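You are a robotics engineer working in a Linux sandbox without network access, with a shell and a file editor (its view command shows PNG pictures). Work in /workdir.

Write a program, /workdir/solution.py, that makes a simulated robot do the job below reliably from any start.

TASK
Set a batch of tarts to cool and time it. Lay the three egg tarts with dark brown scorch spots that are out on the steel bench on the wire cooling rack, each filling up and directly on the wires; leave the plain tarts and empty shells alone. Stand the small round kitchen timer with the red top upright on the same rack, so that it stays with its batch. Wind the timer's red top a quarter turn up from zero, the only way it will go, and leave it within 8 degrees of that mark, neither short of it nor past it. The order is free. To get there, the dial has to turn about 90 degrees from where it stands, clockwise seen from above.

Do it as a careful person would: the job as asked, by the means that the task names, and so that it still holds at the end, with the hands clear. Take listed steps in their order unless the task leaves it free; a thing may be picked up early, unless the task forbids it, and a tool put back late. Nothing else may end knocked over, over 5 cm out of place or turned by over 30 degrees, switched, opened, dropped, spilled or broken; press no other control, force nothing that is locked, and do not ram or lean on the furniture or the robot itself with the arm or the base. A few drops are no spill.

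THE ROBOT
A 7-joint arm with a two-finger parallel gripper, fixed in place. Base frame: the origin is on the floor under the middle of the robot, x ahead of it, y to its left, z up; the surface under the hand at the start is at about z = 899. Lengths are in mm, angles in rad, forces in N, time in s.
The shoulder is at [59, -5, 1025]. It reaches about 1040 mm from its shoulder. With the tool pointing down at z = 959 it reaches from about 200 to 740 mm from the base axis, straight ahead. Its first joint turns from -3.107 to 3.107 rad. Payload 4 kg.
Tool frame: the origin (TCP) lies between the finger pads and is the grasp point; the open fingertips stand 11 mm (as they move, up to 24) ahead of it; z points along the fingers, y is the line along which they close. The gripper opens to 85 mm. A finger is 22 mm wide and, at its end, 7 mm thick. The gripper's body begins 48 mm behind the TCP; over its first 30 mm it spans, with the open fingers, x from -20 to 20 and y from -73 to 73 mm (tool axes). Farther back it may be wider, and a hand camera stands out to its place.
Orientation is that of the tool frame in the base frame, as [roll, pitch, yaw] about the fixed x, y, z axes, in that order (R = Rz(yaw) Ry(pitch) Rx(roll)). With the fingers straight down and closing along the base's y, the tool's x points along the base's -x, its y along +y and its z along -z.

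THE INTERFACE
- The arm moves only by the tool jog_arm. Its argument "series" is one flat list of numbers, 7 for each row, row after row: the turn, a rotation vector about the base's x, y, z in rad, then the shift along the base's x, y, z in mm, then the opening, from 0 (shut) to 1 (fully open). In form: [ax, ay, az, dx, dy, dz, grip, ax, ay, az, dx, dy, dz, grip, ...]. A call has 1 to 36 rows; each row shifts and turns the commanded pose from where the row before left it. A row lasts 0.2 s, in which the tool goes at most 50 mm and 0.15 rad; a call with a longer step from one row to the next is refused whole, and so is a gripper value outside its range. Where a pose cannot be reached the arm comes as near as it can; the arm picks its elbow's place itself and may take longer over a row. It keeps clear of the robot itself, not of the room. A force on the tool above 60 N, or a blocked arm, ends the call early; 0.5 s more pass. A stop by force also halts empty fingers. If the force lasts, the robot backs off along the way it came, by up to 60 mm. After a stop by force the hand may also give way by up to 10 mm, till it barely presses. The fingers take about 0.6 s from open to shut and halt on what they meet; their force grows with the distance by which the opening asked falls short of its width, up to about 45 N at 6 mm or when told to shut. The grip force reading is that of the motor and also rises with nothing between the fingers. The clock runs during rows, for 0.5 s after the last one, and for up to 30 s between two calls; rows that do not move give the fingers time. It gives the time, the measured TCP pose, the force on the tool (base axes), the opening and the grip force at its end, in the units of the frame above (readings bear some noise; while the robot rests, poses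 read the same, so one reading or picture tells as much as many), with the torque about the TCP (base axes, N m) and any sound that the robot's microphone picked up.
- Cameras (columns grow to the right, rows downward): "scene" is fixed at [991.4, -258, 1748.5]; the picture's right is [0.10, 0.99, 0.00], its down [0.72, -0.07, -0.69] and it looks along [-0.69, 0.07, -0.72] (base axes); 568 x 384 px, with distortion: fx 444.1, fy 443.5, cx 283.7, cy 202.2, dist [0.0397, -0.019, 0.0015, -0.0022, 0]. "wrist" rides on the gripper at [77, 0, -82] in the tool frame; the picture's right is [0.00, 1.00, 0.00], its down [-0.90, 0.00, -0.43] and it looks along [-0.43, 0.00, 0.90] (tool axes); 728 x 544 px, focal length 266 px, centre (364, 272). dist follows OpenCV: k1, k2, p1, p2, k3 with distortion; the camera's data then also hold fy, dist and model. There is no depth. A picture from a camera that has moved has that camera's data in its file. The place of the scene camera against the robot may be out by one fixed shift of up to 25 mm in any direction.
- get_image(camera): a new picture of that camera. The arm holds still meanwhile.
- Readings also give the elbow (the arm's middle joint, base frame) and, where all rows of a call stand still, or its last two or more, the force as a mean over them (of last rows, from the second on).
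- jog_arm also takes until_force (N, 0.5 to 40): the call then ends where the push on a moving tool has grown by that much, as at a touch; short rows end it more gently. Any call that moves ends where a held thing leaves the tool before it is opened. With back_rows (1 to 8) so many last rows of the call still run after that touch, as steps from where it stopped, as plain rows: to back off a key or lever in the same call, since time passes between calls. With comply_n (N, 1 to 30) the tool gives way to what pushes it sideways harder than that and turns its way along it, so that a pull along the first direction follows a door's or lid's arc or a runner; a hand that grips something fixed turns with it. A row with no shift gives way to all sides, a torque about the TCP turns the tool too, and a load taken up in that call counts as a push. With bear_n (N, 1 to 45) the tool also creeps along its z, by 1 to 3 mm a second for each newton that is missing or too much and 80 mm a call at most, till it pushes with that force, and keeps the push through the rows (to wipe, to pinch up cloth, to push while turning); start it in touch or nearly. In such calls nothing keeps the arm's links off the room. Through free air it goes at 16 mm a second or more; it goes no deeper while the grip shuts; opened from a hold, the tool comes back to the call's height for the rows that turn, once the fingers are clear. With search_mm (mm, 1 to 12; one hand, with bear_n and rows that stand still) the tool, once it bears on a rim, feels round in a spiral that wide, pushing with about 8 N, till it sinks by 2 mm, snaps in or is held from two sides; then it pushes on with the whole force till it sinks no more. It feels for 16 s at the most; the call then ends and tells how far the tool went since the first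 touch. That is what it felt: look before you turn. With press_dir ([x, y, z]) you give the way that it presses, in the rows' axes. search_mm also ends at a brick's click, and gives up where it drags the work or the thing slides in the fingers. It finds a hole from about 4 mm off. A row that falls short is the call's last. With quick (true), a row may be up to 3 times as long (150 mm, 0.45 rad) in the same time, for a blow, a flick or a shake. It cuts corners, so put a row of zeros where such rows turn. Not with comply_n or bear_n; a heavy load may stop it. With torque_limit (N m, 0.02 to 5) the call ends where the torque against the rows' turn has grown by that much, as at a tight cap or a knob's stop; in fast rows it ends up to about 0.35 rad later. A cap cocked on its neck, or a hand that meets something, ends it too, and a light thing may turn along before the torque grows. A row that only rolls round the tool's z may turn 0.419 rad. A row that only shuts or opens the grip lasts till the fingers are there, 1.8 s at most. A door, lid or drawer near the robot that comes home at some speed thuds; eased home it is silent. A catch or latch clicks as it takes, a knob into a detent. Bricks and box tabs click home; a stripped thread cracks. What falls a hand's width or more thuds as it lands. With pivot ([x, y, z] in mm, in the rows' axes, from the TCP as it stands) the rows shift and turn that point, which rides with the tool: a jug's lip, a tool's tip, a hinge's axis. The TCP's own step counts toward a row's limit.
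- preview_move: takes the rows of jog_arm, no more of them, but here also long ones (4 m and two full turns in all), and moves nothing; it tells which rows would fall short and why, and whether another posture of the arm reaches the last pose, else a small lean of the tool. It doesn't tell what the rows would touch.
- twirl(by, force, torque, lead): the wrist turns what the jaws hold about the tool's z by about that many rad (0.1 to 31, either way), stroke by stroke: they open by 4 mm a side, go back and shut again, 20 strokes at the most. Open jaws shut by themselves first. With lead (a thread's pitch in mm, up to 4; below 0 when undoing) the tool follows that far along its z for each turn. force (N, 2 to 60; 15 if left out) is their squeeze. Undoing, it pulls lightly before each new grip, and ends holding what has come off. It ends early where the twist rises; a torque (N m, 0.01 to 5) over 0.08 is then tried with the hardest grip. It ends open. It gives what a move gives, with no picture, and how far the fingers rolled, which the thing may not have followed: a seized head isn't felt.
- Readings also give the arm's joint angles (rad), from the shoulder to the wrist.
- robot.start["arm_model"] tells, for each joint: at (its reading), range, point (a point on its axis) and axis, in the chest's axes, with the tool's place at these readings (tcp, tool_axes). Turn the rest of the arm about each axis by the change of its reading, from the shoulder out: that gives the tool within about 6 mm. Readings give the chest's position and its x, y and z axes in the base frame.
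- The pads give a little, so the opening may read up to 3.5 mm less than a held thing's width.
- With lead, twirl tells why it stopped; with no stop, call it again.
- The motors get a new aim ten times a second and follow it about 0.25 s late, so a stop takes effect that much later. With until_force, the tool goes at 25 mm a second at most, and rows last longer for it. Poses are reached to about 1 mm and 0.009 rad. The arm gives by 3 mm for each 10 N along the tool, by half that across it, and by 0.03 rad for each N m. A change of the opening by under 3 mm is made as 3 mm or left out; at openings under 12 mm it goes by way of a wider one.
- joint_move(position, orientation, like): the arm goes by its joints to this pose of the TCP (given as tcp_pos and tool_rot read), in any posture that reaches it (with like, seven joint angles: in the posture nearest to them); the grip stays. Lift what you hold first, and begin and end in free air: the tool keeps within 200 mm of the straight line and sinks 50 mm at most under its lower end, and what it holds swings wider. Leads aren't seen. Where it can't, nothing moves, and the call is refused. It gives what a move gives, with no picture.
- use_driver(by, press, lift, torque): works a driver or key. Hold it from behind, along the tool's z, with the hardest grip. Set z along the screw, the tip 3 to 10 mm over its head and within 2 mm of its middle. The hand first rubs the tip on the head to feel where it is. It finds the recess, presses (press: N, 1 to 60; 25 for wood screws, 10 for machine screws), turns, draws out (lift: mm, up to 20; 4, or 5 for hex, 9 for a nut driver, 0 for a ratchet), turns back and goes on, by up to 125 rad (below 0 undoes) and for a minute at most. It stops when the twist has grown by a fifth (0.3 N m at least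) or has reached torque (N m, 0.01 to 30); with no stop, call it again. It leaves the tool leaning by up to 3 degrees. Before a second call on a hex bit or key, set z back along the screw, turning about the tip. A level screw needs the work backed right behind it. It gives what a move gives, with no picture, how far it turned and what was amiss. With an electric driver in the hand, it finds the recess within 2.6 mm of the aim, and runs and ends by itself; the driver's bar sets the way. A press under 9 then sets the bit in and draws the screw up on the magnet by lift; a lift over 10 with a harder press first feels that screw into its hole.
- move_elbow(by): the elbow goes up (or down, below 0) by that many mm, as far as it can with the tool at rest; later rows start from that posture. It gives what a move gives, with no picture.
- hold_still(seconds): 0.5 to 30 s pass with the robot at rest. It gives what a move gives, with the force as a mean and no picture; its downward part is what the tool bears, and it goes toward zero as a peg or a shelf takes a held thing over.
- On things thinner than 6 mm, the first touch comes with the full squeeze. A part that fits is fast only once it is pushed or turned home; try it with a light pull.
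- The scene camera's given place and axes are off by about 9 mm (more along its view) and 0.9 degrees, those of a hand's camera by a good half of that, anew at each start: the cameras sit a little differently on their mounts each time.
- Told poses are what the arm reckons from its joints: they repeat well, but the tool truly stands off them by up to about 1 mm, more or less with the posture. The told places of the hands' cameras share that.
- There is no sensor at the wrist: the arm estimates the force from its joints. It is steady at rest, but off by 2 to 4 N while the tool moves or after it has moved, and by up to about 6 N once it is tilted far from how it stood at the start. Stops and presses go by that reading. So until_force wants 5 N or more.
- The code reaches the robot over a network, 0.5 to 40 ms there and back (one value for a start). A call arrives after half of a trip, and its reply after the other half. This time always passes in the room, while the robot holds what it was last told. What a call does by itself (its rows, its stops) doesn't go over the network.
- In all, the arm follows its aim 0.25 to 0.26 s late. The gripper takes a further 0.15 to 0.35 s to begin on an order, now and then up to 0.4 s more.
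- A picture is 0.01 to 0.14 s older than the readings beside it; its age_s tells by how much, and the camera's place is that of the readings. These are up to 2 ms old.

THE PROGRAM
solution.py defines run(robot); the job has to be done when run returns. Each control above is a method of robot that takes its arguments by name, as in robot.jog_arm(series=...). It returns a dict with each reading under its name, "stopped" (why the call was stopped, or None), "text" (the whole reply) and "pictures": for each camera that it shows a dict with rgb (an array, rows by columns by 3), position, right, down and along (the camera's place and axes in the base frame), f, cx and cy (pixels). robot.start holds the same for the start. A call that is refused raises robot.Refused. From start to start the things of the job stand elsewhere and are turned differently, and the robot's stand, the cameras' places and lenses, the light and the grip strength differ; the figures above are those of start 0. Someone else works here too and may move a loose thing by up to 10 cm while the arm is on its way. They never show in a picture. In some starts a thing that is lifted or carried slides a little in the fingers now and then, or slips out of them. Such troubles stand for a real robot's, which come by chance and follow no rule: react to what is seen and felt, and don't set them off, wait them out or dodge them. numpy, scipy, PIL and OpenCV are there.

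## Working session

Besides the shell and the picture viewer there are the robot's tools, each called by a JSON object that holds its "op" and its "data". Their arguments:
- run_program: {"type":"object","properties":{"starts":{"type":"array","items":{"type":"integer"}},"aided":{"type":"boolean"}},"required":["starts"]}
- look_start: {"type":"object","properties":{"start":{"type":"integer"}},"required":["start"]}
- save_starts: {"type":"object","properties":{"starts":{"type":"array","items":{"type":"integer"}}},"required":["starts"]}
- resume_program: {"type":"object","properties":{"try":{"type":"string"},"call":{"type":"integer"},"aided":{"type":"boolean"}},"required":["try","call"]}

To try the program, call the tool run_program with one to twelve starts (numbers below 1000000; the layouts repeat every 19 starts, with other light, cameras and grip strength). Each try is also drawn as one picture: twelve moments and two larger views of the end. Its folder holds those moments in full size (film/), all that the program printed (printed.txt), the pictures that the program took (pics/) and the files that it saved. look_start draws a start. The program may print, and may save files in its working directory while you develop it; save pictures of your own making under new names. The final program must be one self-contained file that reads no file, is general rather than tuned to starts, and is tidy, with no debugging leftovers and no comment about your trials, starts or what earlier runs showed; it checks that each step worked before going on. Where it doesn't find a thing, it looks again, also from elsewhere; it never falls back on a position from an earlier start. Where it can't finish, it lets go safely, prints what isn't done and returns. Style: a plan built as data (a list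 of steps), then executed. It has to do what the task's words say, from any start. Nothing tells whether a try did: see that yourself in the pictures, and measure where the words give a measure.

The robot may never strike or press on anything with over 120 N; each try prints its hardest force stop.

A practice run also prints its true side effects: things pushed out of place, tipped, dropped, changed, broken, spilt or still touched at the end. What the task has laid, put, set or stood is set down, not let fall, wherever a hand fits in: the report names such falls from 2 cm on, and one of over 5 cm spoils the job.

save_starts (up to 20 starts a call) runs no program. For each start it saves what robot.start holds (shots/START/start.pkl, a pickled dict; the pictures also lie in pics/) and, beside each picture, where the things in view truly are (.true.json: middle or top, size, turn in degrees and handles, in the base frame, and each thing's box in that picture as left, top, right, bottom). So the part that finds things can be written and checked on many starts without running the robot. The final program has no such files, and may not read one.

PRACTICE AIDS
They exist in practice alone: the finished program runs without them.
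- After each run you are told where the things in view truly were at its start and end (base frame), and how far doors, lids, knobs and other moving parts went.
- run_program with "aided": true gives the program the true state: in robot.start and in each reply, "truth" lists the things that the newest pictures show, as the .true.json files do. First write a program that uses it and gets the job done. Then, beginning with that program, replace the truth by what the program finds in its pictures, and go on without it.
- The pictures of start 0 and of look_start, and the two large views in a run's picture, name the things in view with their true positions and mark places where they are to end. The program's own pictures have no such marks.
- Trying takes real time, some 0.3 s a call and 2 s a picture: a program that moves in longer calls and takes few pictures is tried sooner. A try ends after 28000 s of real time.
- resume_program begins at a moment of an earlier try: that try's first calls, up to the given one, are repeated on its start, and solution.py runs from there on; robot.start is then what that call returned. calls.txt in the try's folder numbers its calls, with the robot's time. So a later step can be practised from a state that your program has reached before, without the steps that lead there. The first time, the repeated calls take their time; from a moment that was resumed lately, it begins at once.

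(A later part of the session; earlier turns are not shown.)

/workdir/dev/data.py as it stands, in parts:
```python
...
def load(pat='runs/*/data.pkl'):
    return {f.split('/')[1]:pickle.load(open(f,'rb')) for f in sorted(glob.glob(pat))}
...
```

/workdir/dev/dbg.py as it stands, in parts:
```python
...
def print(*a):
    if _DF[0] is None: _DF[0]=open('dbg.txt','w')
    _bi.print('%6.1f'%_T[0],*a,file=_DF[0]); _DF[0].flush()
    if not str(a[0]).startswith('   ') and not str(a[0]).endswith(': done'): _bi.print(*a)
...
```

{"op": "run_program", "data": {"starts": [45,46,47,48,49,50]}}

```text
start 45: the program ran to its end; ended at 218 s after 141 calls; force stops 0; side effects: none; picture: runs/021_start45/film.png
truly, at the start (base frame, mm): portuguese egg tart middle [224.0, -648.0, 911.0], turned -70.0 degrees; cooling rack top [372.0, -365.0, 914.0], turned -129.0 degrees; portuguese egg tart middle [60.0, -703.0, 911.0], turned -73.0 degrees; portuguese egg tart middle [524.0, -86.0, 911.0], turned 58.0 degrees; kitchen timer middle [854.0, -114.0, 913.0], turned -172.0 degrees; dial middle [854.0, -114.0, 943.0], turned to 0.0 degrees (shut 0.0, open 355.0); cooling rack middle [372.0, -365.0, 905.0], turned -129.0 degrees; pastry brush middle [545.0, -477.0, 903.0], turned -129.0 degrees; fork-crimped curry puff middle [755.0, -340.0, 928.0], turned -129.0 degrees; floured pastry board middle [754.0, -341.0, 907.0], turned -129.0 degrees; pastry tool drawer middle [639.0, -98.0, 753.0], slid to 0.0 (shut 0.0, open 350.0)
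truly, at the end (base frame, mm): portuguese egg tart middle [339.0, -495.0, 929.0], turned -93.0 degrees; cooling rack top [372.0, -365.0, 914.0], turned -129.0 degrees; portuguese egg tart middle [297.0, -388.0, 929.0], turned -80.0 degrees; portuguese egg tart middle [489.0, -311.0, 929.0], turned 62.0 degrees; kitchen timer middle [411.0, -400.0, 931.0], turned 132.0 degrees; dial middle [411.0, -400.0, 961.0], turned to 93.5 degrees (shut 0.0, open 355.0); cooling rack middle [372.0, -365.0, 905.0], turned -129.0 degrees; pastry brush middle [545.0, -477.0, 903.0], turned -129.0 degrees; kitchen scale tare button middle [473.0, -660.0, 915.0], slid to -0.0 (shut 0.0, open 2.0); egg wash bowl middle [661.0, -517.0, 919.0], turned -129.0 degrees
truly, parts that move: dial turns from 0 (shut) to 355 (open) degrees: 0 at the start, 0 to 94.9 on the way, 93.5 at the end; pastry tool drawer slides from 0 (shut) to 350 (open) mm: 0 at the start, 0 to 0 on the way, 0 at the end; mini oven temperature dial turns from 0 (shut) to 270 (open) degrees: 0 at the start, 0 to 0 on the way, 0 at the end; mini oven timer dial turns from 0 (shut) to 270 (open) degrees: 0 at the start, 0 to 0 on the way, 0 at the end; kitchen scale tare button slides from 0 (shut) to 2 (open) mm: -0 at the start, -0 to -0 on the way, -0 at the end; four-tart box lid turns from 0 (shut) to 115 (open) degrees: 110.2 at the start, 110.2 to 110.2 on the way, 110.2 at the end; mini oven door turns from 0 (shut) to 88 (open) degrees: -0 at the start, -0 to -0 on the way, -0 at the end
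put a timer on the rack: the timer is not between the fingers
Done; the dial reads 94 degrees.
J |q3| 0.88 |q5| 0.56 q6 0.45..1.92 |q7| 2.21 q4 1.94

start 46: the program ran to its end; ended at 944 s after 539 calls; force stops 0; side effects: none; picture: runs/021_start46/film.png
truly, at the start (base frame, mm): portuguese egg tart middle [152.0, -617.0, 914.0], turned -143.0 degrees; cooling rack top [342.0, -268.0, 917.0], turned -135.0 degrees; portuguese egg tart middle [20.0, -667.0, 914.0], turned -67.0 degrees; portuguese egg tart middle [651.0, -188.0, 914.0], turned 72.0 degrees; kitchen timer middle [544.0, 6.0, 916.0], turned 95.0 degrees; dial middle [544.0, 6.0, 946.0], turned to 0.0 degrees (shut 0.0, open 355.0); cooling rack middle [342.0, -268.0, 908.0], turned -135.0 degrees; fork-crimped curry puff middle [700.0, -361.0, 931.0], turned -136.0 degrees; pastry brush middle [475.0, -471.0, 906.0], turned -136.0 degrees; floured pastry board middle [699.0, -362.0, 910.0], turned -136.0 degrees; pastry tool drawer middle [606.0, -155.0, 756.0], slid to 0.0 (shut 0.0, open 350.0); egg wash bowl middle [585.0, -525.0, 922.0], turned -136.0 degrees; mini oven timer dial middle [848.0, -202.0, 992.0], turned to 0.0 degrees (shut 0.0, open 270.0)
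truly, at the end (base frame, mm): portuguese egg tart middle [302.0, -392.0, 932.0], turned -129.0 degrees; cooling rack top [342.0, -268.0, 917.0], turned -135.0 degrees; portuguese egg tart middle [269.0, -281.0, 932.0], turned -74.0 degrees; portuguese egg tart middle [651.0, -188.0, 914.0], turned 72.0 degrees; kitchen timer middle [385.0, -307.0, 934.0], turned 85.0 degrees; dial middle [385.0, -307.0, 964.0], turned to 90.5 degrees (shut 0.0, open 355.0); cooling rack middle [342.0, -268.0, 908.0], turned -135.0 degrees; pastry brush middle [475.0, -471.0, 906.0], turned -136.0 degrees; egg wash bowl middle [585.0, -525.0, 922.0], turned -136.0 degrees; fork-crimped curry puff middle [700.0, -361.0, 931.0], turned -136.0 degrees
truly, parts that move: dial turns from 0 (shut) to 355 (open) degrees: 0 at the start, 0 to 94.1 on the way, 90.5 at the end; pastry tool drawer slides from 0 (shut) to 350 (open) mm: 0 at the start, 0 to 0 on the way, 0 at the end; mini oven timer dial turns from 0 (shut) to 270 (open) degrees: 0 at the start, 0 to 0 on the way, 0 at the end; kitchen scale tare button slides from 0 (shut) to 2 (open) mm: -0 at the start, -0 to -0 on the way, -0 at the end; stationery drawer slides from 0 (shut) to 350 (open) mm: 0 at the start, 0 to 0 on the way, 0 at the end
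find the rack, the tarts and the timer: not everything was found
find the rack, the tarts and the timer: not everything was found
put a tart on the rack: not everything was found
put a tart on the rack: not everything was found
put a tart on the rack: not everything was found
put a tart on the rack: not everything was found
put a tart on the rack: not everything was found
put a tart on the rack: not everything was found
put a tart on the rack: not everything was found
put a tart on the rack: not everything was found
put a tart on the rack: not everything was found
put a tart on the rack: not everything was found
put a tart on the rack: not everything was found
put a tart on the rack: not everything was found
NOT DONE: 1 tart(s) not on the rack
J |q3| 1.80 |q5| 1.03 q6 0.51..1.98 |q7| 2.51 q4 2.20

start 47: the program ran to its end; ended at 258 s after 164 calls; force stops 0; side effects: none; picture: runs/021_start47/film.png
truly, at the start (base frame, mm): portuguese egg tart middle [10.0, -538.0, 908.0], turned -116.0 degrees; cooling rack top [280.0, -281.0, 911.0], turned -129.0 degrees; portuguese egg tart middle [67.0, -633.0, 908.0], turned 61.0 degrees; portuguese egg tart middle [545.0, 59.0, 908.0], turned 31.0 degrees; kitchen timer middle [566.0, -137.0, 910.0], turned -121.0 degrees; dial middle [566.0, -137.0, 941.0], turned to 0.0 degrees (shut 0.0, open 355.0); cooling rack middle [280.0, -281.0, 902.0], turned -129.0 degrees; pastry brush middle [454.0, -392.0, 900.0], turned -129.0 degrees; fork-crimped curry puff middle [662.0, -253.0, 926.0], turned -129.0 degrees; floured pastry board middle [661.0, -253.0, 904.0], turned -129.0 degrees; egg wash bowl middle [570.0, -431.0, 916.0], turned -129.0 degrees
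truly, at the end (base frame, mm): portuguese egg tart middle [234.0, -413.0, 926.0], turned -146.0 degrees; cooling rack top [273.0, -289.0, 911.0], turned -132.0 degrees; portuguese egg tart middle [199.0, -307.0, 926.0], turned 35.0 degrees; portuguese egg tart middle [395.0, -240.0, 926.0], turned 69.0 degrees; kitchen timer middle [322.0, -320.0, 928.0], turned -118.0 degrees; dial middle [322.0, -320.0, 959.0], turned to 91.6 degrees (shut 0.0, open 355.0); cooling rack middle [273.0, -289.0, 902.0], turned -132.0 degrees; pastry brush middle [454.0, -392.0, 900.0], turned -129.0 degrees; kitchen scale tare button middle [383.0, -575.0, 912.0], slid to -0.0 (shut 0.0, open 2.0); egg wash bowl middle [570.0, -431.0, 916.0], turned -129.0 degrees; tongs middle [222.0, -640.0, 908.0], turned -129.0 degrees
truly, parts that move: dial turns from 0 (shut) to 355 (open) degrees: 0 at the start, 0 to 97.7 on the way, 91.6 at the end; mini oven temperature dial turns from 0 (shut) to 270 (open) degrees: 0 at the start, 0 to 0 on the way, 0 at the end; mini oven timer dial turns from 0 (shut) to 270 (open) degrees: 0 at the start, 0 to 0 on the way, 0 at the end; kitchen scale tare button slides from 0 (shut) to 2 (open) mm: -0 at the start, -0 to -0 on the way, -0 at the end; pastry tool drawer slides from 0 (shut) to 350 (open) mm: 0 at the start, 0 to 0 on the way, 0 at the end; stationery drawer slides from 0 (shut) to 350 (open) mm: 0 at the start, 0 to 0 on the way, 0 at the end; mini oven door turns from 0 (shut) to 88 (open) degrees: -0 at the start, -0 to -0 on the way, -0 at the end
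put a timer on the rack: the timer is not between the fingers
Done; the dial reads 92 degrees.
J |q3| 1.03 |q5| 1.74 q6 0.39..1.91 |q7| 2.39 q4 2.25

start 48: the program ran to its end; ended at 202 s after 126 calls; force stops 0; side effects: portuguese tart broken; picture: runs/021_start48/film.png
truly, at the start (base frame, mm): portuguese egg tart middle [284.0, -314.0, 921.0], turned -160.0 degrees; cooling rack top [376.0, -49.0, 924.0], turned -100.0 degrees; portuguese egg tart middle [359.0, -497.0, 921.0], turned -36.0 degrees; portuguese egg tart middle [573.0, 207.0, 921.0], turned -143.0 degrees; kitchen timer middle [522.0, 356.0, 923.0], turned 163.0 degrees; dial middle [522.0, 356.0, 953.0], turned to 0.0 degrees (shut 0.0, open 355.0); cooling rack middle [376.0, -49.0, 915.0], turned -100.0 degrees; tongs middle [582.0, -358.0, 921.0], turned -97.0 degrees; pastry brush middle [648.0, -25.0, 913.0], turned -97.0 degrees; kitchen scale tare button middle [684.0, -218.0, 925.0], slid to -0.0 (shut 0.0, open 2.0)
truly, at the end (base frame, mm): portuguese egg tart middle [408.0, -176.0, 939.0], turned -175.0 degrees; cooling rack top [377.0, -49.0, 924.0], turned -99.0 degrees; portuguese egg tart middle [319.0, -103.0, 939.0], turned -54.0 degrees; portuguese egg tart middle [449.0, 55.0, 939.0], turned -171.0 degrees; kitchen timer middle [427.0, -60.0, 941.0], turned 129.0 degrees; dial middle [427.0, -60.0, 971.0], turned to 93.8 degrees (shut 0.0, open 355.0); cooling rack middle [377.0, -49.0, 915.0], turned -99.0 degrees; pastry brush middle [648.0, -25.0, 913.0], turned -97.0 degrees; kitchen scale tare button middle [684.0, -218.0, 925.0], slid to -0.0 (shut 0.0, open 2.0)
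truly, parts that move: dial turns from 0 (shut) to 355 (open) degrees: 0 at the start, 0 to 94.9 on the way, 93.8 at the end; kitchen scale tare button slides from 0 (shut) to 2 (open) mm: -0 at the start, -0 to -0 on the way, -0 at the end; mini oven timer dial turns from 0 (shut) to 270 (open) degrees: 0 at the start, 0 to 0 on the way, 0 at the end; pastry tool drawer slides from 0 (shut) to 350 (open) mm: 0 at the start, 0 to 0 on the way, 0 at the end; stationery drawer slides from 0 (shut) to 350 (open) mm: 0 at the start, 0 to 0 on the way, 0 at the end; mini oven door turns from 0 (shut) to 88 (open) degrees: -0 at the start, -0 to -0 on the way, -0 at the end
Done; the dial reads 94 degrees.
J |q3| 2.03 |q5| 1.51 q6 0.55..1.91 |q7| 2.34 q4 2.29

start 49: the program ran to its end; ended at 187 s after 123 calls; force stops 0; side effects: none; picture: runs/021_start49/film.png
truly, at the start (base frame, mm): portuguese egg tart middle [102.0, -593.0, 906.0], turned 122.0 degrees; cooling rack top [343.0, -355.0, 909.0], turned 50.0 degrees; portuguese egg tart middle [39.0, -681.0, 906.0], turned -165.0 degrees; portuguese egg tart middle [642.0, -148.0, 906.0], turned 21.0 degrees; kitchen timer middle [762.0, -47.0, 908.0], turned 136.0 degrees; dial middle [762.0, -47.0, 938.0], turned to 0.0 degrees (shut 0.0, open 355.0); cooling rack middle [343.0, -355.0, 900.0], turned 50.0 degrees; stationery drawer middle [196.0, -542.0, 748.0], slid to 0.0 (shut 0.0, open 350.0)
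truly, at the end (base frame, mm): portuguese egg tart middle [312.0, -472.0, 924.0], turned 107.0 degrees; cooling rack top [344.0, -355.0, 909.0], turned 50.0 degrees; portuguese egg tart middle [227.0, -427.0, 924.0], turned 170.0 degrees; portuguese egg tart middle [461.0, -289.0, 924.0], turned 30.0 degrees; kitchen timer middle [385.0, -380.0, 926.0], turned 131.0 degrees; dial middle [385.0, -380.0, 956.0], turned to 94.2 degrees (shut 0.0, open 355.0); cooling rack middle [344.0, -355.0, 900.0], turned 50.0 degrees; pastry brush middle [498.0, -526.0, 898.0], turned -136.0 degrees; egg wash bowl middle [609.0, -579.0, 914.0], turned -136.0 degrees
truly, parts that move: dial turns from 0 (shut) to 355 (open) degrees: 0 at the start, 0 to 95.7 on the way, 94.2 at the end; stationery drawer slides from 0 (shut) to 350 (open) mm: 0 at the start, 0 to 0 on the way, 0 at the end; mini oven temperature dial turns from 0 (shut) to 270 (open) degrees: 0 at the start, 0 to 0 on the way, 0 at the end; mini oven timer dial turns from 0 (shut) to 270 (open) degrees: 0 at the start, 0 to 0 on the way, 0 at the end; kitchen scale tare button slides from 0 (shut) to 2 (open) mm: -0 at the start, -0 to -0 on the way, -0 at the end; mini oven door turns from 0 (shut) to 88 (open) degrees: -0 at the start, -0 to -0 on the way, -0 at the end
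Done; the dial reads 94 degrees.
J |q3| 0.98 |q5| 0.62 q6 0.45..1.92 |q7| 2.29 q4 1.96

start 50: the program ran to its end; ended at 224 s after 137 calls; force stops 0; side effects: portuguese tart broken; picture: runs/021_start50/film.png
truly, at the start (base frame, mm): portuguese egg tart middle [539.0, -364.0, 915.0], turned 34.0 degrees; cooling rack top [491.0, -23.0, 918.0], turned -88.0 degrees; portuguese egg tart middle [497.0, -529.0, 915.0], turned -165.0 degrees; portuguese egg tart middle [369.0, 468.0, 915.0], turned 163.0 degrees; kitchen timer middle [540.0, 535.0, 917.0], turned 135.0 degrees; dial middle [540.0, 535.0, 947.0], turned to 0.0 degrees (shut 0.0, open 355.0); cooling rack middle [491.0, -23.0, 909.0], turned -88.0 degrees; pastry brush middle [696.0, 6.0, 907.0], turned -88.0 degrees; tongs middle [681.0, -333.0, 915.0], turned -88.0 degrees; kitchen scale tare button middle [761.0, -180.0, 919.0], slid to -0.0 (shut 0.0, open 2.0); kitchen scale middle [845.0, -122.0, 909.0], turned -88.0 degrees; egg wash bowl middle [809.0, 52.0, 923.0], turned -88.0 degrees
truly, at the end (base frame, mm): portuguese egg tart middle [549.0, -143.0, 933.0], turned 17.0 degrees; cooling rack top [492.0, -23.0, 918.0], turned -88.0 degrees; portuguese egg tart middle [544.0, 94.0, 933.0], turned -137.0 degrees; portuguese egg tart middle [447.0, 109.0, 933.0], turned 179.0 degrees; kitchen timer middle [545.0, -25.0, 935.0], turned 125.0 degrees; dial middle [545.0, -25.0, 965.0], turned to 90.1 degrees (shut 0.0, open 355.0); cooling rack middle [492.0, -23.0, 909.0], turned -88.0 degrees; pastry brush middle [696.0, 6.0, 907.0], turned -88.0 degrees; kitchen scale tare button middle [761.0, -180.0, 919.0], slid to -0.0 (shut 0.0, open 2.0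); egg wash bowl middle [809.0, 52.0, 923.0], turned -88.0 degrees
truly, parts that move: dial turns from 0 (shut) to 355 (open) degrees: 0 at the start, 0 to 91.2 on the way, 90.1 at the end; kitchen scale tare button slides from 0 (shut) to 2 (open) mm: -0 at the start, -0 to -0 on the way, -0 at the end; mini oven temperature dial turns from 0 (shut) to 270 (open) degrees: 0 at the start, 0 to 0 on the way, 0 at the end; stationery drawer slides from 0 (shut) to 350 (open) mm: 0 at the start, 0 to 0 on the way, 0 at the end; mini oven timer dial turns from 0 (shut) to 270 (open) degrees: 0 at the start, 0 to 0 on the way, 0 at the end; mini oven door turns from 0 (shut) to 88 (open) degrees: -0 at the start, -0 to -0 on the way, -0 at the end
wind the timer: the timer is not on the rack
Done; the dial reads 90 degrees.
J |q3| 1.08 |q5| 0.57 q6 0.48..1.92 |q7| 2.31 q4 1.98
```

```bash
cd /workdir && for s in 45 46 47 48 49 50; do echo == $s; grep -E "grip \((58|50)|!|\?" runs/021_start$s/dbg.txt | cut -c1-170 | head -24; done
```

```text
== 45
  45.2    . grip (58.00) -> None gap 60.5 sq 5.3 at [522.8 -86.3 920.7]
  73.6    . grip (58.00) -> None gap 60.5 sq 5.3 at [ 223.1 -649.3  922.7]
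  81.5    ! t 81.5 stopped in row 6: the force on the tool changed by as much a [ 338.1 -493.8  940.3] [1.3, 1.0, 2.3] gap 59.8 sq 4.4
 104.4    . grip (58.00) -> None gap 60.9 sq 6.8 at [ -21.4 -684.2  924.7]
 133.4    . grip (50.00) -> None gap 61.2 sq 21.0 at [ 852.8 -115.8  931.9]
 150.4    . grip (50.00) -> None gap 61.2 sq 20.6 at [ 836.5 -103.   931.6]
 198.7    . grip (50.00) -> None gap 61.6 sq 20.8 at [ 410.1 -399.8  972.6]
== 46
 123.4    . grip (50.00) -> None gap 62.1 sq 33.7 at [545.4   6.6 937. ]
 133.3    ! t 133.3 stopped in row 6: the force on the tool changed by as much a [ 380.2 -305.8  955.6] [0.6, 1.2, 1.0] gap 61.5 sq 33.8
 155.3    . grip (58.00) -> None gap 60.0 sq 6.5 at [ 152.5 -615.8  924.9]
 157.4    ! t 157.4 stopped in row 1: the held thing left the tool; the commande [ 152.7 -617.   926.2] [-1.7, 0.2, -1.8] gap 68.4 sq 2.4
 165.9    ! t 165.9 stopped in row 6: the force on the tool changed by as much a [ 299.2 -391.2  945.4] [-0.4, 0.0, -0.6] gap 59.7 sq 3.9
 185.5    . grip (58.00) -> None gap 60.3 sq 7.4 at [  21.  -666.6  928.7]
 195.8    ! t 195.8 stopped in row 6: the force on the tool changed by as much a [ 268.4 -281.2  946.2] [-0.1, -0.3, 0.3] gap 60.0 sq 6.3
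 430.5    . grip (50.00) -> None gap 62.1 sq 33.7 at [ 379.6 -304.7  975.1]
 680.8    . grip (50.00) -> None gap 62.1 sq 33.9 at [ 381.9 -305.2  975.1]
 928.8    . grip (50.00) -> None gap 61.5 sq 34.4 at [ 383.2 -306.3  975.3]
== 47
  45.4    . grip (50.00) -> None gap 61.3 sq 23.7 at [ 565.2 -137.6  930.1]
  51.7    ! t 51.7 stopped in row 6: the held thing left the tool; the commande [ 477.5 -173.6  970.5] [0.1, -1.5, 1.1] gap 50.5 sq 0.1
  66.3    . grip (50.00) -> None gap 61.6 sq 23.7 at [ 511.4 -193.3  932.3]
  75.5    ! t 75.5 stopped in row 6: the force on the tool changed by as much a [ 320.7 -316.3  950.3] [1.4, -1.5, -1.7] gap 61.6 sq 23.5
  93.3    . grip (58.00) -> None gap 60.8 sq 5.4 at [   9.2 -537.6  920.7]
 101.8    ! t 101.8 stopped in row 6: the force on the tool changed by as much a [ 234.  -413.   938.6] [-0.8, -0.5, 1.9] gap 60.5 sq 4.7
 119.2    . grip (58.00) -> None gap 60.8 sq 5.7 at [  64.3 -634.3  920.7]
 147.1    . grip (58.00) -> None gap 60.8 sq 5.8 at [543.9  58.9 918.9]
 192.2    . grip (50.00) -> None gap 61.3 sq 24.2 at [ 320.6 -318.3  969.7]
 216.9    . grip (50.00) -> None gap 62.1 sq 23.9 at [ 320.3 -318.6  969.6]
 239.9    . grip (50.00) -> None gap 61.6 sq 24.4 at [ 320.2 -319.3  969.9]
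== 48
  40.8    . grip (58.00) -> None gap 60.1 sq 5.6 at [ 283.9 -314.8  932.2]
  43.2    ! t 43.2 stopped in row 1: the held thing left the tool; the commande [ 283.1 -314.   934.4] [0.2, 0.8, -0.6] gap 61.1 sq 1.0
  51.9    ! t 51.9 stopped in row 6: the force on the tool changed by as much a [ 407.5 -176.4  952.7] [0.4, -0.4, 1.1] gap 58.7 sq 3.1
  70.8    . grip (58.00) -> None gap 60.1 sq 4.8 at [573.2 206.9 930.7]
 100.6    . grip (50.00) -> None gap 61.1 sq 25.7 at [522.3 355.7 942.1]
 135.8    . grip (58.00) -> None gap 60.1 sq 6.5 at [ 359.5 -496.7  934.5]
 138.2    ! t 138.2 stopped in row 1: the held thing left the tool; the commande [ 359.  -497.1  935.3] [-1.1, 1.1, 1.8] gap 60.4 sq 6.7
 185.3    . grip (50.00) -> None gap 62.0 sq 26.3 at [424.9 -60.2 981.6]
== 49
  39.4    . grip (58.00) -> None gap 60.3 sq 5.7 at [ 103.5 -593.5  917.5]
  47.5    ! t 47.5 stopped in row 6: the force on the tool changed by as much a [ 311.5 -473.6  936.8] [-0.8, -0.1, -1.6] gap 59.5 sq 5.1
  68.4    . grip (58.00) -> None gap 60.1 sq 6.8 at [ 642.2 -147.1  917.2]
  96.0    . grip (58.00) -> None gap 60.8 sq 6.5 at [  40.5 -681.7  919.2]
 104.9    ! t 104.9 stopped in row 6: the force on the tool changed by as much a [ 227.3 -427.1  937. ] [0.0, 0.8, -0.4] gap 60.1 sq 5.6
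 122.7    . grip (50.00) -> None gap 61.9 sq 28.8 at [763.4 -47.4 926.7]
 168.1    . grip (50.00) -> None gap 61.6 sq 28.8 at [ 383.8 -378.6  966.3]
== 50
  44.0    ! t 44.0 stopped in row 1: the held thing left the tool; the commande [ 537.9 -363.4  924.3] [0.4, 1.1, 0.0] gap 58.3 sq 1.4
  44.5    ! t 44.5 stopped in row 1: the held thing left the tool; the commande [ 537.9 -363.3  924.1] [0.5, 1.1, 0.1] gap 58.3 sq 1.5
  45.2    . grip (58.00) -> None gap 58.3 sq 1.3 at [ 537.9 -363.4  924.1]
  74.5    . grip (58.00) -> None gap 57.2 sq 7.2 at [ 496.2 -530.7  929.3]
 104.1    . grip (58.00) -> None gap 60.5 sq 5.3 at [368.2 468.5 926.6]
 133.8    . grip (50.00) -> None gap 61.2 sq 40.1 at [540.  534.2 937.1]
 146.5    ! t 146.5 stopped in row 6: the force on the tool changed by as much a [541.9 -24.4 961.4] [-0.3, -0.8, 0.4] gap 61.2 sq 39.5
 147.7    ! t 147.7 stopped in row 3: the force on the tool changed by as much a [542.4 -25.6 961.5] [0.9, -0.8, 1.0] gap 61.2 sq 40.2
 208.3    . grip (50.00) -> None gap 61.6 sq 39.7 at [542.3 -25.5 975.9]
```

```bash
cd /workdir && cat > dev/sq.py <<'EOF'
import pickle,sys
for r in sys.argv[1:]:
    C=pickle.load(open(f'/workdir/runs/{r}/calls.pkl','rb'))
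    print(r); line=''
    for c in C:
        if c['finger_gap']<80: line+=' %.1f:%.1f/%.1f'%(c['t'],c['finger_gap'],c['grasp_force'])
        elif line: print('  ',line); line=''
EOF
python3 dev/sq.py 021_start45 021_start46 021_start47 021_start48 021_start49 021_start50
```

```text
021_start45
    44.4:59.5/5.3 45.2:60.5/5.3 46.1:59.8/4.4 46.9:59.8/5.0 48.4:59.8/4.5 51.5:59.8/4.4 53.4:60.5/4.5
    72.9:59.5/4.5 73.6:60.5/5.3 74.4:59.8/4.7 75.1:59.8/5.0 76.7:59.8/4.6 79.4:59.8/4.6 81.5:59.8/4.4
    103.6:60.9/6.8 104.4:60.9/6.8 105.1:60.5/6.2 105.9:60.5/6.7 107.4:60.5/5.5 112.4:60.5/5.6 114.2:60.5/6.6
    132.6:61.2/20.9 133.4:61.2/21.0 134.3:61.2/12.2 135.1:61.2/20.6 137.6:56.0/11.2
    149.7:61.2/20.8 150.4:61.2/20.6 151.4:61.2/20.6 152.2:61.2/20.9 154.7:61.2/20.5 160.8:61.2/21.4 162.7:61.2/21.1
    197.9:61.6/21.2 198.7:61.6/20.8 200.0:61.6/21.1 205.4:61.2/20.4
021_start46
    122.7:62.1/33.4 123.4:62.1/33.7 124.3:62.1/33.6 125.0:62.1/34.3 126.9:62.1/34.2 131.2:61.5/33.6 133.3:61.5/33.8
    153.4:60.9/4.9 154.6:60.0/6.7 155.3:60.0/6.5 156.2:59.7/4.8 157.4:68.4/2.4 158.1:60.3/5.3 160.4:60.0/4.6 163.9:60.0/4.8 165.9:59.7/3.9
    183.6:61.2/7.5 184.8:60.3/7.4 185.5:60.3/7.4 186.2:60.0/6.3 186.9:60.3/6.4 188.5:60.0/6.2 193.6:60.0/6.4 195.8:60.0/6.3
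    429.8:62.1/33.8 430.5:62.1/33.7 431.8:62.1/34.1 437.1:62.1/34.0
    680.1:62.1/33.5 680.8:62.1/33.9 682.1:62.1/33.9 684.2:62.1/33.4
    928.1:61.5/33.5 928.8:61.5/34.4 930.1:61.5/34.0 932.2:61.5/33.6
021_start47
    44.7:61.3/23.7 45.4:61.3/23.7 46.4:61.3/23.9 47.1:61.3/23.8 49.6:61.3/23.7 51.7:50.5/0.1 52.5:50.5/0.1
    65.5:61.6/23.7 66.3:61.6/23.7 67.2:61.6/23.7 67.9:61.6/23.8 70.1:61.6/24.0 73.3:61.6/23.5 75.5:61.6/23.5
    92.5:60.8/5.7 93.3:60.8/5.4 94.0:60.5/4.0 94.7:60.5/4.8 96.3:60.5/4.7 99.6:60.5/4.0 101.8:60.5/4.7
    118.5:60.8/5.5 119.2:60.8/5.7 120.0:60.5/5.1 120.7:60.5/4.9 122.2:60.5/4.7 126.6:60.5/5.5 128.4:60.8/5.6
    145.1:62.1/7.4 146.4:60.8/5.7 147.1:60.8/5.8 147.8:60.5/4.9 148.6:60.5/4.6 150.1:60.5/4.7 154.2:59.9/3.9 156.1:60.5/5.0
    191.4:61.3/23.8 192.2:61.3/24.2 193.5:61.3/23.8 198.8:61.3/23.8
    216.2:62.1/23.9 216.9:62.1/23.9 218.3:62.1/23.7 219.6:62.1/23.8
    239.2:61.6/24.2 239.9:61.6/24.4 241.3:61.6/24.0 242.6:61.6/23.8
021_start48
    40.1:60.1/6.4 40.8:60.1/5.6 41.5:59.7/4.2 43.2:61.1/1.0 44.8:67.7/1.5 45.5:60.1/4.5 47.0:59.7/2.7 49.8:58.7/3.4 51.9:58.7/3.1
    68.9:61.7/7.4 70.1:60.1/4.8 70.8:60.1/4.8 71.5:59.7/4.9 72.2:59.7/3.9 73.9:59.7/4.3 76.5:59.7/4.6 78.3:59.7/4.7
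    99.9:61.1/25.9 100.6:61.1/25.7 101.5:61.1/25.7 102.2:61.1/26.1 104.3:61.1/25.9 110.0:61.1/26.2 111.8:61.1/26.0
    133.9:61.7/7.3 135.1:60.1/6.4 135.8:60.1/6.5 136.5:59.7/4.7 138.2:60.4/6.7 138.9:58.7/3.5 140.4:58.4/1.6 145.1:58.4/2.0 146.9:58.4/2.0
    184.6:62.0/25.7 185.3:62.0/26.3 186.7:62.0/25.7 191.9:62.0/25.5
021_start49
    38.7:60.3/5.9 39.4:60.3/5.7 40.1:60.1/5.0 40.8:60.1/5.5 42.3:60.1/5.0 45.4:59.5/5.1 47.5:59.5/5.1
    66.5:61.6/7.0 67.7:60.3/6.8 68.4:60.1/6.8 69.1:60.1/6.2 70.3:60.8/5.8 71.0:60.8/5.5 72.5:60.8/5.1 75.6:60.8/4.7 77.4:60.8/5.7
    94.1:61.1/7.1 95.3:60.8/6.4 96.0:60.8/6.5 96.7:60.3/5.7 97.4:60.1/5.4 98.9:60.1/5.1 102.8:60.1/5.7 104.9:60.1/5.6
    122.0:61.9/28.2 122.7:61.9/28.8 123.6:61.9/29.4 124.3:61.9/29.0 126.4:61.9/28.8 132.8:61.9/28.3 134.6:61.9/28.4
    167.3:61.6/28.8 168.1:61.6/28.8 169.3:61.6/29.1 174.7:61.6/29.1
021_start50
    44.0:58.3/1.4 44.5:58.3/1.5 45.2:58.3/1.3 46.2:58.3/1.5 46.9:58.3/1.9 48.4:58.3/1.9 51.5:58.3/1.7 53.4:58.3/1.3
    73.8:58.3/11.9 74.5:57.2/7.2 75.2:57.2/7.0 75.9:57.2/7.2 77.5:56.9/5.9 84.5:56.9/6.1 86.4:56.9/6.9
    103.4:60.5/6.2 104.1:60.5/5.3 104.8:60.1/4.5 105.6:60.1/4.7 107.1:60.1/4.4 111.4:60.1/4.5 113.2:60.1/5.0
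    133.1:61.2/39.6 133.8:61.2/40.1 134.8:61.2/40.2 135.5:61.2/40.4 137.6:61.2/39.5 144.6:61.2/39.9 146.5:61.2/39.5 147.7:61.2/40.2
    207.6:61.6/39.3 208.3:61.6/39.7 209.6:61.6/39.1 214.9:61.6/39.7
```

```bash
cd /workdir && ls runs; for r in 013 014 015 016 017 018 019; do echo == $r; grep -v "fit " runs/${r}_start45/dbg.txt | cut -c1-150 | head -14; done; grep -h -A12 -i '"portuguese' shots/0/pics/*wrist.true.json | head -40
```

```text
002_start9
003_start7
004_start20
004_start21
004_start22
004_start24
004_start25
004_start27
005_start26
006_start38
006_start39
006_start40
006_start41
006_start42
006_start43
007_start42
008_start42
009_start42
010_start39
011_start39
012_start40
012_start42
012_start44
012_start45
013_start45
014_start45
015_start45
016_start45
017_start45
018_start45
019_start45
020_start45
021_start45
021_start46
021_start47
021_start48
021_start49
021_start50
== 013
  85.1    . grip (85.00) -> None gap 85.0 sq 0.0 at [ 222.9 -647.9  921.4]
  99.0    . grip (85.00) -> None gap 85.0 sq 0.1 at [ 222.1 -648.4  922.4]
 101.9    ! t 101.9 stopped in row 1: the held thing left the tool; the commande [ 222.5 -647.9  919.9] [1.9, 1.0, -0.3] gap 67.9 sq 3.4
 103.3    ! t 103.3 stopped in row 1: the held thing left the tool; the commande [ 222.6 -648.2  919.2] [1.6, 0.4, -0.2] gap 67.5 sq 2.1
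 104.6    ! t 104.6 stopped in row 1: the held thing left the tool; the commande [ 222.5 -648.3  919.2] [1.4, 0.4, -0.3] gap 67.2 sq 0.9
 111.7    . grip (85.00) -> None gap 85.0 sq 0.1 at [ 222.1 -648.9  922.1]
 124.2    . grip (85.00) -> None gap 85.0 sq 0.2 at [ 222.6 -648.2  926.6]
 135.9    . grip (85.00) -> None gap 85.0 sq 0.0 at [ 223.1 -648.6  926.7]
 139.4    ! t 139.4 stopped in row 1: the held thing left the tool; the commande [ 222.2 -647.6  930.7] [-0.5, 0.3, -2.2] gap 62.3 sq 0.3
 148.5    . grip (85.00) -> None gap 85.0 sq 0.0 at [ 222.8 -647.8  930.9]
 161.1    . grip (85.00) -> None gap 85.0 sq 0.0 at [ 222.2 -648.4  921.6]
== 014
 101.9    . grip (85.00) -> None gap 85.0 sq 0.1 at [  58.5 -701.6  924.2]
 112.6    . grip (85.00) -> None gap 85.0 sq 0.1 at [  59.4 -702.4  924.6]
 116.3    ! t 116.3 stopped in row 1: the held thing left the tool; the commande [  58.6 -701.6  923.3] [0.3, 0.4, -1.0] gap 71.8 sq 0.0
== 015
== 016
 103.5    . grip (85.00) -> None gap 85.0 sq 0.0 at [  58.7 -702.9  923.9]
 114.2    . grip (85.00) -> None gap 85.0 sq 0.1 at [  58.3 -702.6  924.3]
== 017
  97.8    ! t 97.8 stopped in row 1: the held thing left the tool; the commande [  58.5 -702.3  930. ] [0.5, 1.0, -1.1] gap 63.3 sq 2.6
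 104.2    . grip (85.00) -> None gap 84.7 sq 0.1 at [  58.8 -702.3  923.6]
 116.0    . grip (85.00) -> None gap 84.7 sq 0.0 at [  58.7 -702.5  923.7]
 122.4    ! t 122.4 stopped in row 3: the held thing left the tool; the commande [  58.8 -702.5  928.8] [0.8, 1.6, -1.7] gap 66.1 sq 0.5
 130.7    . grip (85.00) -> None gap 85.0 sq 0.1 at [  58.6 -702.2  923.5]
 134.1    ! t 134.1 stopped in row 1: the held thing left the tool; the commande [  58.6 -702.1  923.6] [-0.2, 1.0, -2.5] gap 62.6 sq 5.9
 143.2    . grip (85.00) -> None gap 84.7 sq 0.1 at [  58.1 -701.8  923.8]
 146.4    ! t 146.4 stopped in row 1: the held thing left the tool; the commande [  58.9 -702.9  923.5] [1.1, 0.6, -0.6] gap 62.3 sq 3.2
 155.8    . grip (85.00) -> None gap 85.0 sq 0.0 at [  59.1 -702.8  923.7]
 159.4    ! t 159.4 stopped in row 1: the held thing left the tool; the commande [  57.7 -701.5  922.2] [0.4, 1.0, -1.9] gap 68.2 sq 11.6
 161.0    ! t 161.0 stopped in row 3: the held thing left the tool; the commande [  57.4 -701.8  927.7] [1.3, 1.3, -2.0] gap 63.7 sq 5.7
 162.2    ! t 162.2 stopped in row 1: the held thing left the tool; the commande [  57.1 -701.9  928.2] [0.1, 1.7, -1.3] gap 67.2 sq 11.0
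 164.8    ! t 164.8 stopped in row 10: the held thing left the tool; the command [  57.  -701.7  927.8] [0.4, 1.5, -1.6] gap 62.6 sq 3.2
 167.8    . grip (85.00) -> None gap 85.0 sq 0.3 at [  58.6 -702.8  923.6]
== 018
 103.7    . grip (85.00) -> None gap 85.0 sq 0.0 at [  60.1 -704.5  921.7]
 115.5    . grip (85.00) -> None gap 85.0 sq 0.0 at [  60.4 -704.3  922.6]
 126.8    . grip (85.00) -> None gap 85.0 sq 0.1 at [  60.8 -704.4  922.8]
 138.3    . grip (85.00) -> None gap 85.0 sq 0.0 at [  61.9 -705.7  923.1]
 151.6    . grip (85.00) -> None gap 85.0 sq 0.2 at [  61.  -706.2  923.3]
 163.1    . grip (85.00) -> None gap 85.0 sq 0.0 at [  61.2 -706.5  922.9]
 175.4    . grip (85.00) -> None gap 85.0 sq 0.1 at [  62.1 -708.3  924.8]
 179.2    ! t 179.2 stopped in row 1: the held thing left the tool; the commande [  61.2 -709.1  920.7] [0.5, 0.8, -0.2] gap 67.9 sq 14.9
 190.8    . grip (85.00) -> None gap 85.0 sq 0.1 at [  62.2 -710.1  925. ]
 203.2    . grip (85.00) -> None gap 85.0 sq 0.1 at [  63.8 -712.1  922.6]
 215.9    . grip (85.00) -> None gap 85.0 sq 0.1 at [  64.2 -713.9  923. ]
 229.3    . grip (85.00) -> None gap 85.0 sq 0.1 at [  63.9 -715.1  925.2]
 241.7    . grip (85.00) -> None gap 85.0 sq 0.0 at [  63.1 -715.5  924. ]
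 254.1    . grip (85.00) -> None gap 85.0 sq 0.0 at [  63.5 -717.1  924.9]
== 019
  94.0    . grip (58) -> None gap 60.9 sq 5.3 at [  58.7 -703.3  926.2]
  98.0    . grip (52) -> None gap 55.6 sq 7.6 at [  58.4 -703.2  926.8]
 101.8    . grip (48) -> None gap 52.1 sq 10.0 at [  58.3 -703.5  927.4]
 105.7    . grip (44) -> None gap 48.6 sq 10.9 at [  58.4 -703.1  928. ]
 109.6    . grip (85.00) -> None gap 85.0 sq 0.0 at [  58.4 -703.   928. ]
{"time_s": 0.0, "things": [{"name": "portuguese egg tart", "centre": [16.0, -590.0, 914.0], "size": [73.0, 73.0, 31.0], "yaw": -137.0, "tilt": 0, "foot_top_z": [899.0, 929.0]}, {"name": "cooling rack", "top": [338.0, -349.0, 917.0], "size": [380.0, 240.0], "yaw": -131.0}, {"name": "portuguese egg tart", "centre": [194.0, -639.0, 914.0], "size": [73.0, 73.0, 31.0], "yaw": -14.0, "tilt": 0, "foot_top_z": [899.0, 929.0]}, {"name": "portuguese egg tart", "centre": [650.0, 78.0, 914.0], "size": [72.0, 72.0, 31.0], "yaw": -155.0, "tilt": 0, "foot_top_z": [899.0, 929.0], "box": [521, 357, 573, 398]}, {"name": "kitchen timer", "centre": [615.0, -99.0, 916.0], "size": [62.0, 62.0, 34.0], "yaw": -155.0, "tilt": 0, "foot_top_z": [899.0, 933.0], "box": [408, 335, 455, 369]}, {"name": "dial", "centre": [615.0, -99.0, 946.0], "moves": "turns", "axis": [0.0, 0.0, -1.0], "pivot": [615.0, -99.0, 938.0], "now": 0.0, "shut_open": [0.0, 355.0], "box": [412, 350, 456, 395]}, {"name": "cooling rack", "centre": [338.0, -349.0, 908.0], "size": [400.0, 260.0, 18.0], "yaw": -131.0, "tilt": 0, "foot_top_z": [899.0, 917.0], "box": [0, 0, 435, 325]}, {"name": "pastry brush", "centre": [507.0, -466.0, 906.0], "size": [200.0, 34.0, 14.0], "yaw": -131.0, "tilt": 0, "foot_top_z": [899.0, 913.0], "box": [75, 234, 232, 334]}, {"name": "fork-crimped curry puff", "centre":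 [721.0, -335.0, 931.0], "size": [151.0, 75.0, 21.0], "yaw": -131.0, "tilt": 0, "foot_top_z": [921.0, 942.0], "box": [248, 376, 329, 427]}, {"name": "floured pastry board", "centre": [719.0, -336.0, 910.0], "size": [240.0, 180.0, 22.0], "yaw": -131.0, "tilt": 0, "foot_top_z": [899.0, 921.0], "box": [231, 329, 369, 461]}, {"name": "egg wash bowl", "centre": [622.0, -509.0, 922.0], "size": [116.0, 113.0, 46.0], "yaw": -131.0, "tilt": 0, "foot_top_z": [899.0, 945.0], "box": [93, 334, 188, 405]}, {"name": "pastry tool drawer", "centre": [613.0, -144.0, 756.0], "handles": [[460.0, -12.0, 806.0]], "moves": "slides", "axis": [-0.76, 0.65, 0.0], "now": 0.0, "shut_open": [0.0, 350.0], "box": [448, 200, 512, 264]}]}grep: runs/015_start45/dbg.txt: No such file or directory
```

```bash
cd /workdir && for r in 013 014 016 017 018 019; do echo == $r; cut -c1-220 runs/${r}_start45/printed.txt | head -14; done; python3 dev/sq.py 012_start40 012_start42 012_start44 006_start38 006_start39 006_start41 006_start43 | cut -c1-200 | grep -v ":6[12].[0-9]/[234][0-9]"
```

```text
== 013
dz 0 [61.5]
    61.5 1.8s 62.6/4.3 z1.8 1.5s 63.3/2.4 z-0.3 0.7s 63.7/2.7 z-0.4 0.8s 63.7/3.1 z-0.4
    up False 63.3 2.0 0.8s 63.3/2.1 z9.2 0.7s 63.3/2.0 z9.3 0.8s 63.3/2.1 z9.3 0.7s 63.3/2.2 z9.3
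dz 0 [74, 61.5]
    74 1.3s 74.5/0.0 z0.7
    61.5 2.0s 62.6/3.9 z1.9 1.3s 63.3/3.1 z1.1 0.7s 63.3/2.9 z1.0 0.8s 63.3/3.2 z0.9
    up False 62.6 2.5 0.8s 62.6/2.2 z7.8 0.7s 62.6/2.5 z7.9 0.8s 62.6/2.1 z8.0 0.7s 62.6/2.6 z7.9
dz 0 [66]
    66 1.3s 63.7/14.5 z2.1 0.8s 67.9/3.4! z-0.8 1.4s 67.5/2.1! z-1.5 1.3s 67.2/0.9! z-1.5
    up False 66.8 0.7 0.7s 66.8/1.4 z8.8 0.8s 66.8/0.3 z8.9 0.7s 67.2/0.3 z9.0 0.8s 66.8/0.9 z8.9
dz 5 [61.5]
    61.5 1.9s 62.6/4.3 z6.4 1.6s 63.3/3.0 z4.6 0.7s 63.3/3.1 z4.6 0.8s 63.3/2.7 z4.6
    up False 62.6 2.6 0.8s 62.6/2.6 z14.2 0.7s 62.6/2.6 z14.2 0.8s 62.6/2.7 z14.1 0.7s 62.6/2.3 z14.2
dz 5 [65]
== 014
57 1.2s 61.6/8.3 z3.1 1.2s 59.5/7.7 z3.8
    up None 59.8 6.3 0.7s 59.8/6.3 z32.2 0.8s 59.8/6.0 z32.1
59 1.2s 63.7/7.6 z3.4 1.7s 61.6/4.0 z0.3
    up None 61.6 3.8 0.8s 61.6/3.3 z35.5 0.7s 61.6/3.8 z35.6
61.5 1.1s 64.4/5.2 z2.1 1.8s 71.8/0.0! z0.3
    up None 61.6 0.1 0.7s 61.6/0.1 z35.4 0.8s 61.6/0.1 z35.5
== 016
open 560
61.5 1.3 None 64.4 4.4 492 492 492 490 488 488 488 488 490 490 490 490 490 490 490 490 489 489 489 490 489 489 489 489
  up 3.9 None 63.3 3.3 488 488 488 488 488 488 488 488 488 488 488 488
61.5 1.3 None 65.1 5.3 494 494 492 490 488 489 488 488 488 490 489 489 489 489 489 490 488 489 489 489 489 488 489 489
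  up 3.8 None 63.3 3.5 488 488 488 488 488 488 488 488 488 488 488 488
== 017
moving
   +0.6s 64.8/4.5 | +0.5s 63.3/4.5 | +0.1s 63.3/5.0 | up +0.5s 59.1/12.1 | -0.1s 63.3/2.6! | +0.0s 63.7/3.2
   +0.5s 64.8/5.0 | +0.6s 63.3/3.6 | +0.0s 63.7/3.8 | up +0.1s 63.3/3.1 | +0.1s 63.3/2.3 | -0.0s 63.3/3.2
   +0.6s 64.4/10.6 | +0.9s 64.0/8.6 | +1.3s 62.3/3.9 | up -0.3s 66.1/0.5! | +1.5s 64.0/7.0 | +0.2s 63.3/2.9
   +0.5s 62.3/6.4 | +0.7s 62.6/5.9! | +0.7s 62.6/3.6 | up +0.1s 62.3/2.5 | +0.0s 62.3/2.2 | +0.0s 62.3/2.9
still
   +1.8s 62.3/3.2! | -0.0s 62.3/3.3 | +0.1s 62.3/2.6 | up -0.0s 62.3/3.1 | +0.1s 62.3/3.2 | -0.0s 62.3/2.8
   +0.5s 64.0/4.9 | +1.0s 68.2/11.6! | +0.1s 59.8/13.7 | up -0.3s 63.7/5.7! | +0.5s 67.2/11.0! | -0.3s 62.6/3.2!
   +1.4s 58.1/11.0 | +0.0s 64.0/7.1! | +1.2s 63.3/1.5 | up -0.0s 63.3/2.1 | +0.1s 63.3/1.8 | +0.0s 63.3/2.1
   +0.6s 63.7/4.2 | -0.0s 62.6/3.3 | +0.1s 62.6/3.7 | up -0.0s 62.3/2.2 | +0.1s 62.3/2.8 | +0.0s 62.3/2.6
ramp
   +0.9s 59.1/14.0 | +0.2s 62.6/4.8! | +0.4s 71.8/1.3! | up +0.9s 62.3/6.1 | +0.3s 67.2/10.8! | +0.1s 62.3/2.9
   +1.1s 62.3/2.8 | +0.1s 62.3/2.9 | -0.0s 62.3/2.4 | up +0.1s 62.3/2.4 | +0.0s 62.3/2.9 | +0.1s 62.3/1.6
   +1.1s 62.3/2.4 | +0.0s 62.3/2.5 | +0.1s 62.3/2.1 | up +0.2s 62.3/2.1 | -0.0s 62.3/2.4 | +0.1s 62.3/2.3
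== 018
60
   *64/6.0 *62/3.5 62/4.6 | up 62/4.4 62/3.3 slid -1 px
   *62/4.7 62/4.5 | up 62/4.2 62/4.5 slid -0 px
   *62/4.7 62/5.0 | up 62/4.1 62/4.0 slid 0 px
   *62/4.4 62/5.3 | up 62/4.4 62/4.4 slid -0 px
   *62/3.7 *62/4.7 62/5.5 | up 62/3.9 62/4.2 slid 0 px
   *62/3.3 62/5.0 | up 62/2.9 62/4.3 slid -1 px
   *62/5.2 62/5.3 | up *62/3.4 62/3.9 slid -1 px
   *61/2.7 *68/14.9! *62/4.6 *62/4.3 62/4.2 | up 62/3.5 62/3.4 slid -0 px
57.5
   *61/6.0 *60/6.0 60/6.1 | up 60/5.6 60/5.5 slid 0 px
   *59/3.6 *60/6.2 60/5.9 | up 60/4.9 60/4.8 slid -0 px
   *61/7.3 *60/5.2 60/6.1 | up 60/4.6 60/5.0 slid -1 px
   *62/5.9 *60/5.1 60/4.9 | up 60/4.9 60/4.7 slid -0 px
== 019
58 (61.2, 6.4)
52 (55.6, 8.0)
48 (52.1, 10.2)
44 (48.6, 11.3)
012_start40
    44.1:62.0/2.3 44.9:62.0/2.5 45.8:58.7/4.7 46.5:59.1/5.3 48.3:58.7/3.6 50.8:58.7/4.1 52.7:59.1/4.2
    70.0:62.7/3.7 70.7:62.4/3.0 72.5:62.4/2.6 75.8:62.4/2.4 77.6:62.4/2.8
    99.9:63.4/4.1 100.6:63.4/4.1 102.4:62.7/3.2 106.1:62.7/2.9 107.9:62.7/3.3
012_start42
    38.6:63.5/4.1 39.8:62.3/3.5 41.5:62.3/3.3 44.1:62.3/2.7 45.9:62.3/3.9
    92.7:62.3/2.8 93.4:62.9/3.7 95.1:62.3/2.9 99.0:62.3/2.5 100.8:62.3/3.2
    120.3:67.9/24.6 121.0:62.9/3.6 122.7:62.9/3.2 127.8:62.9/2.9 129.6:62.9/2.9
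012_start44
    71.3:62.4/7.4 72.3:63.2/4.9 74.0:62.4/2.6 77.8:62.4/2.3 79.6:62.4/2.1
    97.0:62.4/3.8 97.7:62.4/3.3 99.4:62.4/2.4 103.6:62.4/2.8 105.4:62.4/2.9
    122.5:62.8/3.7 123.2:62.8/4.3 124.9:62.4/4.2 130.3:62.4/3.3 132.1:62.4/3.9Traceback (most recent call last):
  File "/workdir/dev/sq.py", line 3, in <module>
    C=pickle.load(open(f'/workdir/runs/{r}/calls.pkl','rb'))
                  ~~~~^^^^^^^^^^^^^^^^^^^^^^^^^^^^^^^^^^^^^
FileNotFoundError: [Errno 2] No such file or directory: '/workdir/runs/006_start38/calls.pkl'
```

```bash
cd /workdir && sed -n 22,40p runs/021_start50/calls.txt | cut -c1-150; python3 - <<'EOF'
import pickle
C=pickle.load(open('runs/021_start50/calls.pkl','rb'))
for c in C:
    if 41<c['t']<47: print(c['t'],c['tcp_pos'],c['finger_gap'],c['grasp_force'],c['contact_force'],'|',c['text'][:420].replace('\n',' / ') if c['stopped'] else '')
for c in C:
    if 70<c['t']<78: print(c['t'],c['tcp_pos'],c['tool_rot'],c['finger_gap'],c['grasp_force'],c['contact_force'])
print(C[-1].keys())
EOF
grep -n get_image runs/016_start45/calls.txt | tail -30 | head -8 | cut -c1-100; grep line_up runs/021_start50/dbg.txt runs/021_start48/dbg.txt | cut -c1-200
```

```text
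22 44.0 s jog_arm
23 44.5 s jog_arm
24 45.2 s jog_arm
25 46.2 s jog_arm
26 46.9 s jog_arm
27 48.4 s jog_arm
28 51.5 s jog_arm
29 51.6 s get_image
30 53.4 s jog_arm
31 54.7 s jog_arm
32 55.4 s jog_arm
33 57.2 s jog_arm
34 59.1 s jog_arm
35 61.6 s joint_move
36 61.6 s get_image
37 67.1 s jog_arm
38 67.1 s get_image
39 68.7 s jog_arm
40 68.7 s get_image
41.8 [537.6, -363.2, 924.3] 85.3 0.0 [-0.4, -0.4, 0.8] | 
44.0 [537.9, -363.4, 924.3] 58.3 1.4 [0.4, 1.1, 0.0] | t: 44.0 / tcp_pos: [537.9, -363.4, 924.3] / tool_rot: [3.138, 0.002, 0.035] / contact_force: [0.4, 1.1, 0.0] / mean force: [-0.32, -0.14, 3.2] / moment: [-0.19, -0.03, -0.01] / finger_gap: 58.3 / grasp_force: 1.4 / joint angles: [-0.382, 0.833, 0.604, 1.08, -0.442, 1.347, 0.955] / elbow: [348.9, -122.9, 1305.9] / joints allow a turn about the tool's z of: [4.363, -2.618] / chest position: [-0.3, -0.0, 1024.8] / chest axes: [[1.0, 0.0, 0.0],
44.5 [537.9, -363.3, 924.1] 58.3 1.5 [0.5, 1.1, 0.1] | t: 44.5 / tcp_pos: [537.9, -363.3, 924.1] / tool_rot: [3.138, 0.002, 0.035] / contact_force: [0.5, 1.1, 0.1] / mean force: [0.46, 1.06, 0.12] / moment: [-0.19, -0.02, 0.0] / finger_gap: 58.3 / grasp_force: 1.5 / joint angles: [-0.38, 0.831, 0.604, 1.082, -0.442, 1.346, 0.955] / elbow: [348.0, -123.0, 1306.0] / joints allow a turn about the tool's z of: [4.363, -2.618] / chest position: [-0.3, -0.0, 1024.8] / chest axes: [[1.0, 0.0, 0.0], [0
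45.2 [537.9, -363.4, 924.1] 58.3 1.3 [0.4, 1.1, 0.1] | 
46.2 [537.7, -364.4, 930.9] 58.3 1.5 [0.4, 1.0, 0.4] | 
46.9 [537.8, -364.3, 930.4] 58.3 1.9 [0.5, 1.0, 0.4] | 
72.5 [495.9, -529.9, 925.0] [-3.142, -0.262, -0.225] 85.3 0.0 [0.4, -0.9, 1.2]
73.8 [496.1, -530.6, 929.1] [3.138, -0.265, -0.225] 58.3 11.9 [-0.5, 0.2, 3.7]
74.5 [496.2, -530.7, 929.3] [3.139, -0.267, -0.225] 57.2 7.2 [-0.5, 0.2, 3.8]
75.2 [496.8, -529.7, 929.3] [-3.14, -0.26, -0.227] 57.2 7.0 [0.1, -2.0, 2.3]
75.9 [496.9, -529.4, 929.3] [-3.138, -0.26, -0.227] 57.2 7.2 [0.2, -2.4, 2.2]
77.5 [496.6, -529.4, 961.5] [-3.137, -0.258, -0.236] 56.9 5.9 [0.2, -0.2, 0.4]
dict_keys(['stopped', 'text', 't', 'tcp_pos', 'tool_rot', 'contact_force', 'moment', 'finger_gap', 'grasp_force', 'joint angles', 'elbow', "joints allow a turn about the tool's z of", 'chest position', 'chest axes'])
108:108 106.3 s get_image
109:109 106.4 s get_image
110:110 106.6 s get_image
111:111 106.7 s get_image
112:112 106.8 s get_image
113:113 107.0 s get_image
114:114 107.1 s get_image
115:115 107.2 s get_image
runs/021_start50/dbg.txt:  38.1    . line_up (tart[ 536.5 -365.4  899. ]) -> (tart[ 537.8 -364.2  900.5], P[ 537.8 -364.2  924.5] y2 t0 s0) bench 900.8
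runs/021_start50/dbg.txt:  68.7    . line_up (tart[ 496.8 -528.   902.2]) -> (tart[ 496.9 -529.9  901.5], P[ 496.9 -529.9  925.5] y-13 t15 s0) bench 901.2
runs/021_start50/dbg.txt:  98.5    . line_up (tart[369.5 466.  899. ]) -> (tart[367.9 468.2 899.8], P[367.9 468.2 923.8] y2 t0 s0) bench 900.6
runs/021_start50/dbg.txt: 127.3    . line_up (timer[542.2 532.5 899. ]) -> (timer[540.3 534.9 901. ], P[540.3 534.9 937. ] y2 t25 s0) bench 900.7
runs/021_start48/dbg.txt:  34.7    . line_up (tart[ 287.2 -314.3  899. ]) -> (tart[ 283.4 -314.4  906.1], P[ 283.4 -314.4  930.1] y-8 t0 s0) bench 906.2
runs/021_start48/dbg.txt:  64.2    . line_up (tart[574.2 205.  906.2]) -> (tart[573.4 206.5 903.6], P[573.4 206.5 928.3] y-8 t45 s0) bench 905.3
runs/021_start48/dbg.txt:  95.0    . line_up (timer[522.9 355.2 908.7]) -> (timer[521.8 355.5 905.7], P[521.8 355.5 941.7] y-8 t25 s0) bench 905.3
runs/021_start48/dbg.txt: 128.9    . line_up (tart[ 355.4 -495.   908.2]) -> (tart[ 359.6 -497.2  908.1], P[ 359.6 -497.2  932.1] y-8 t0 s0) bench 905.9
```

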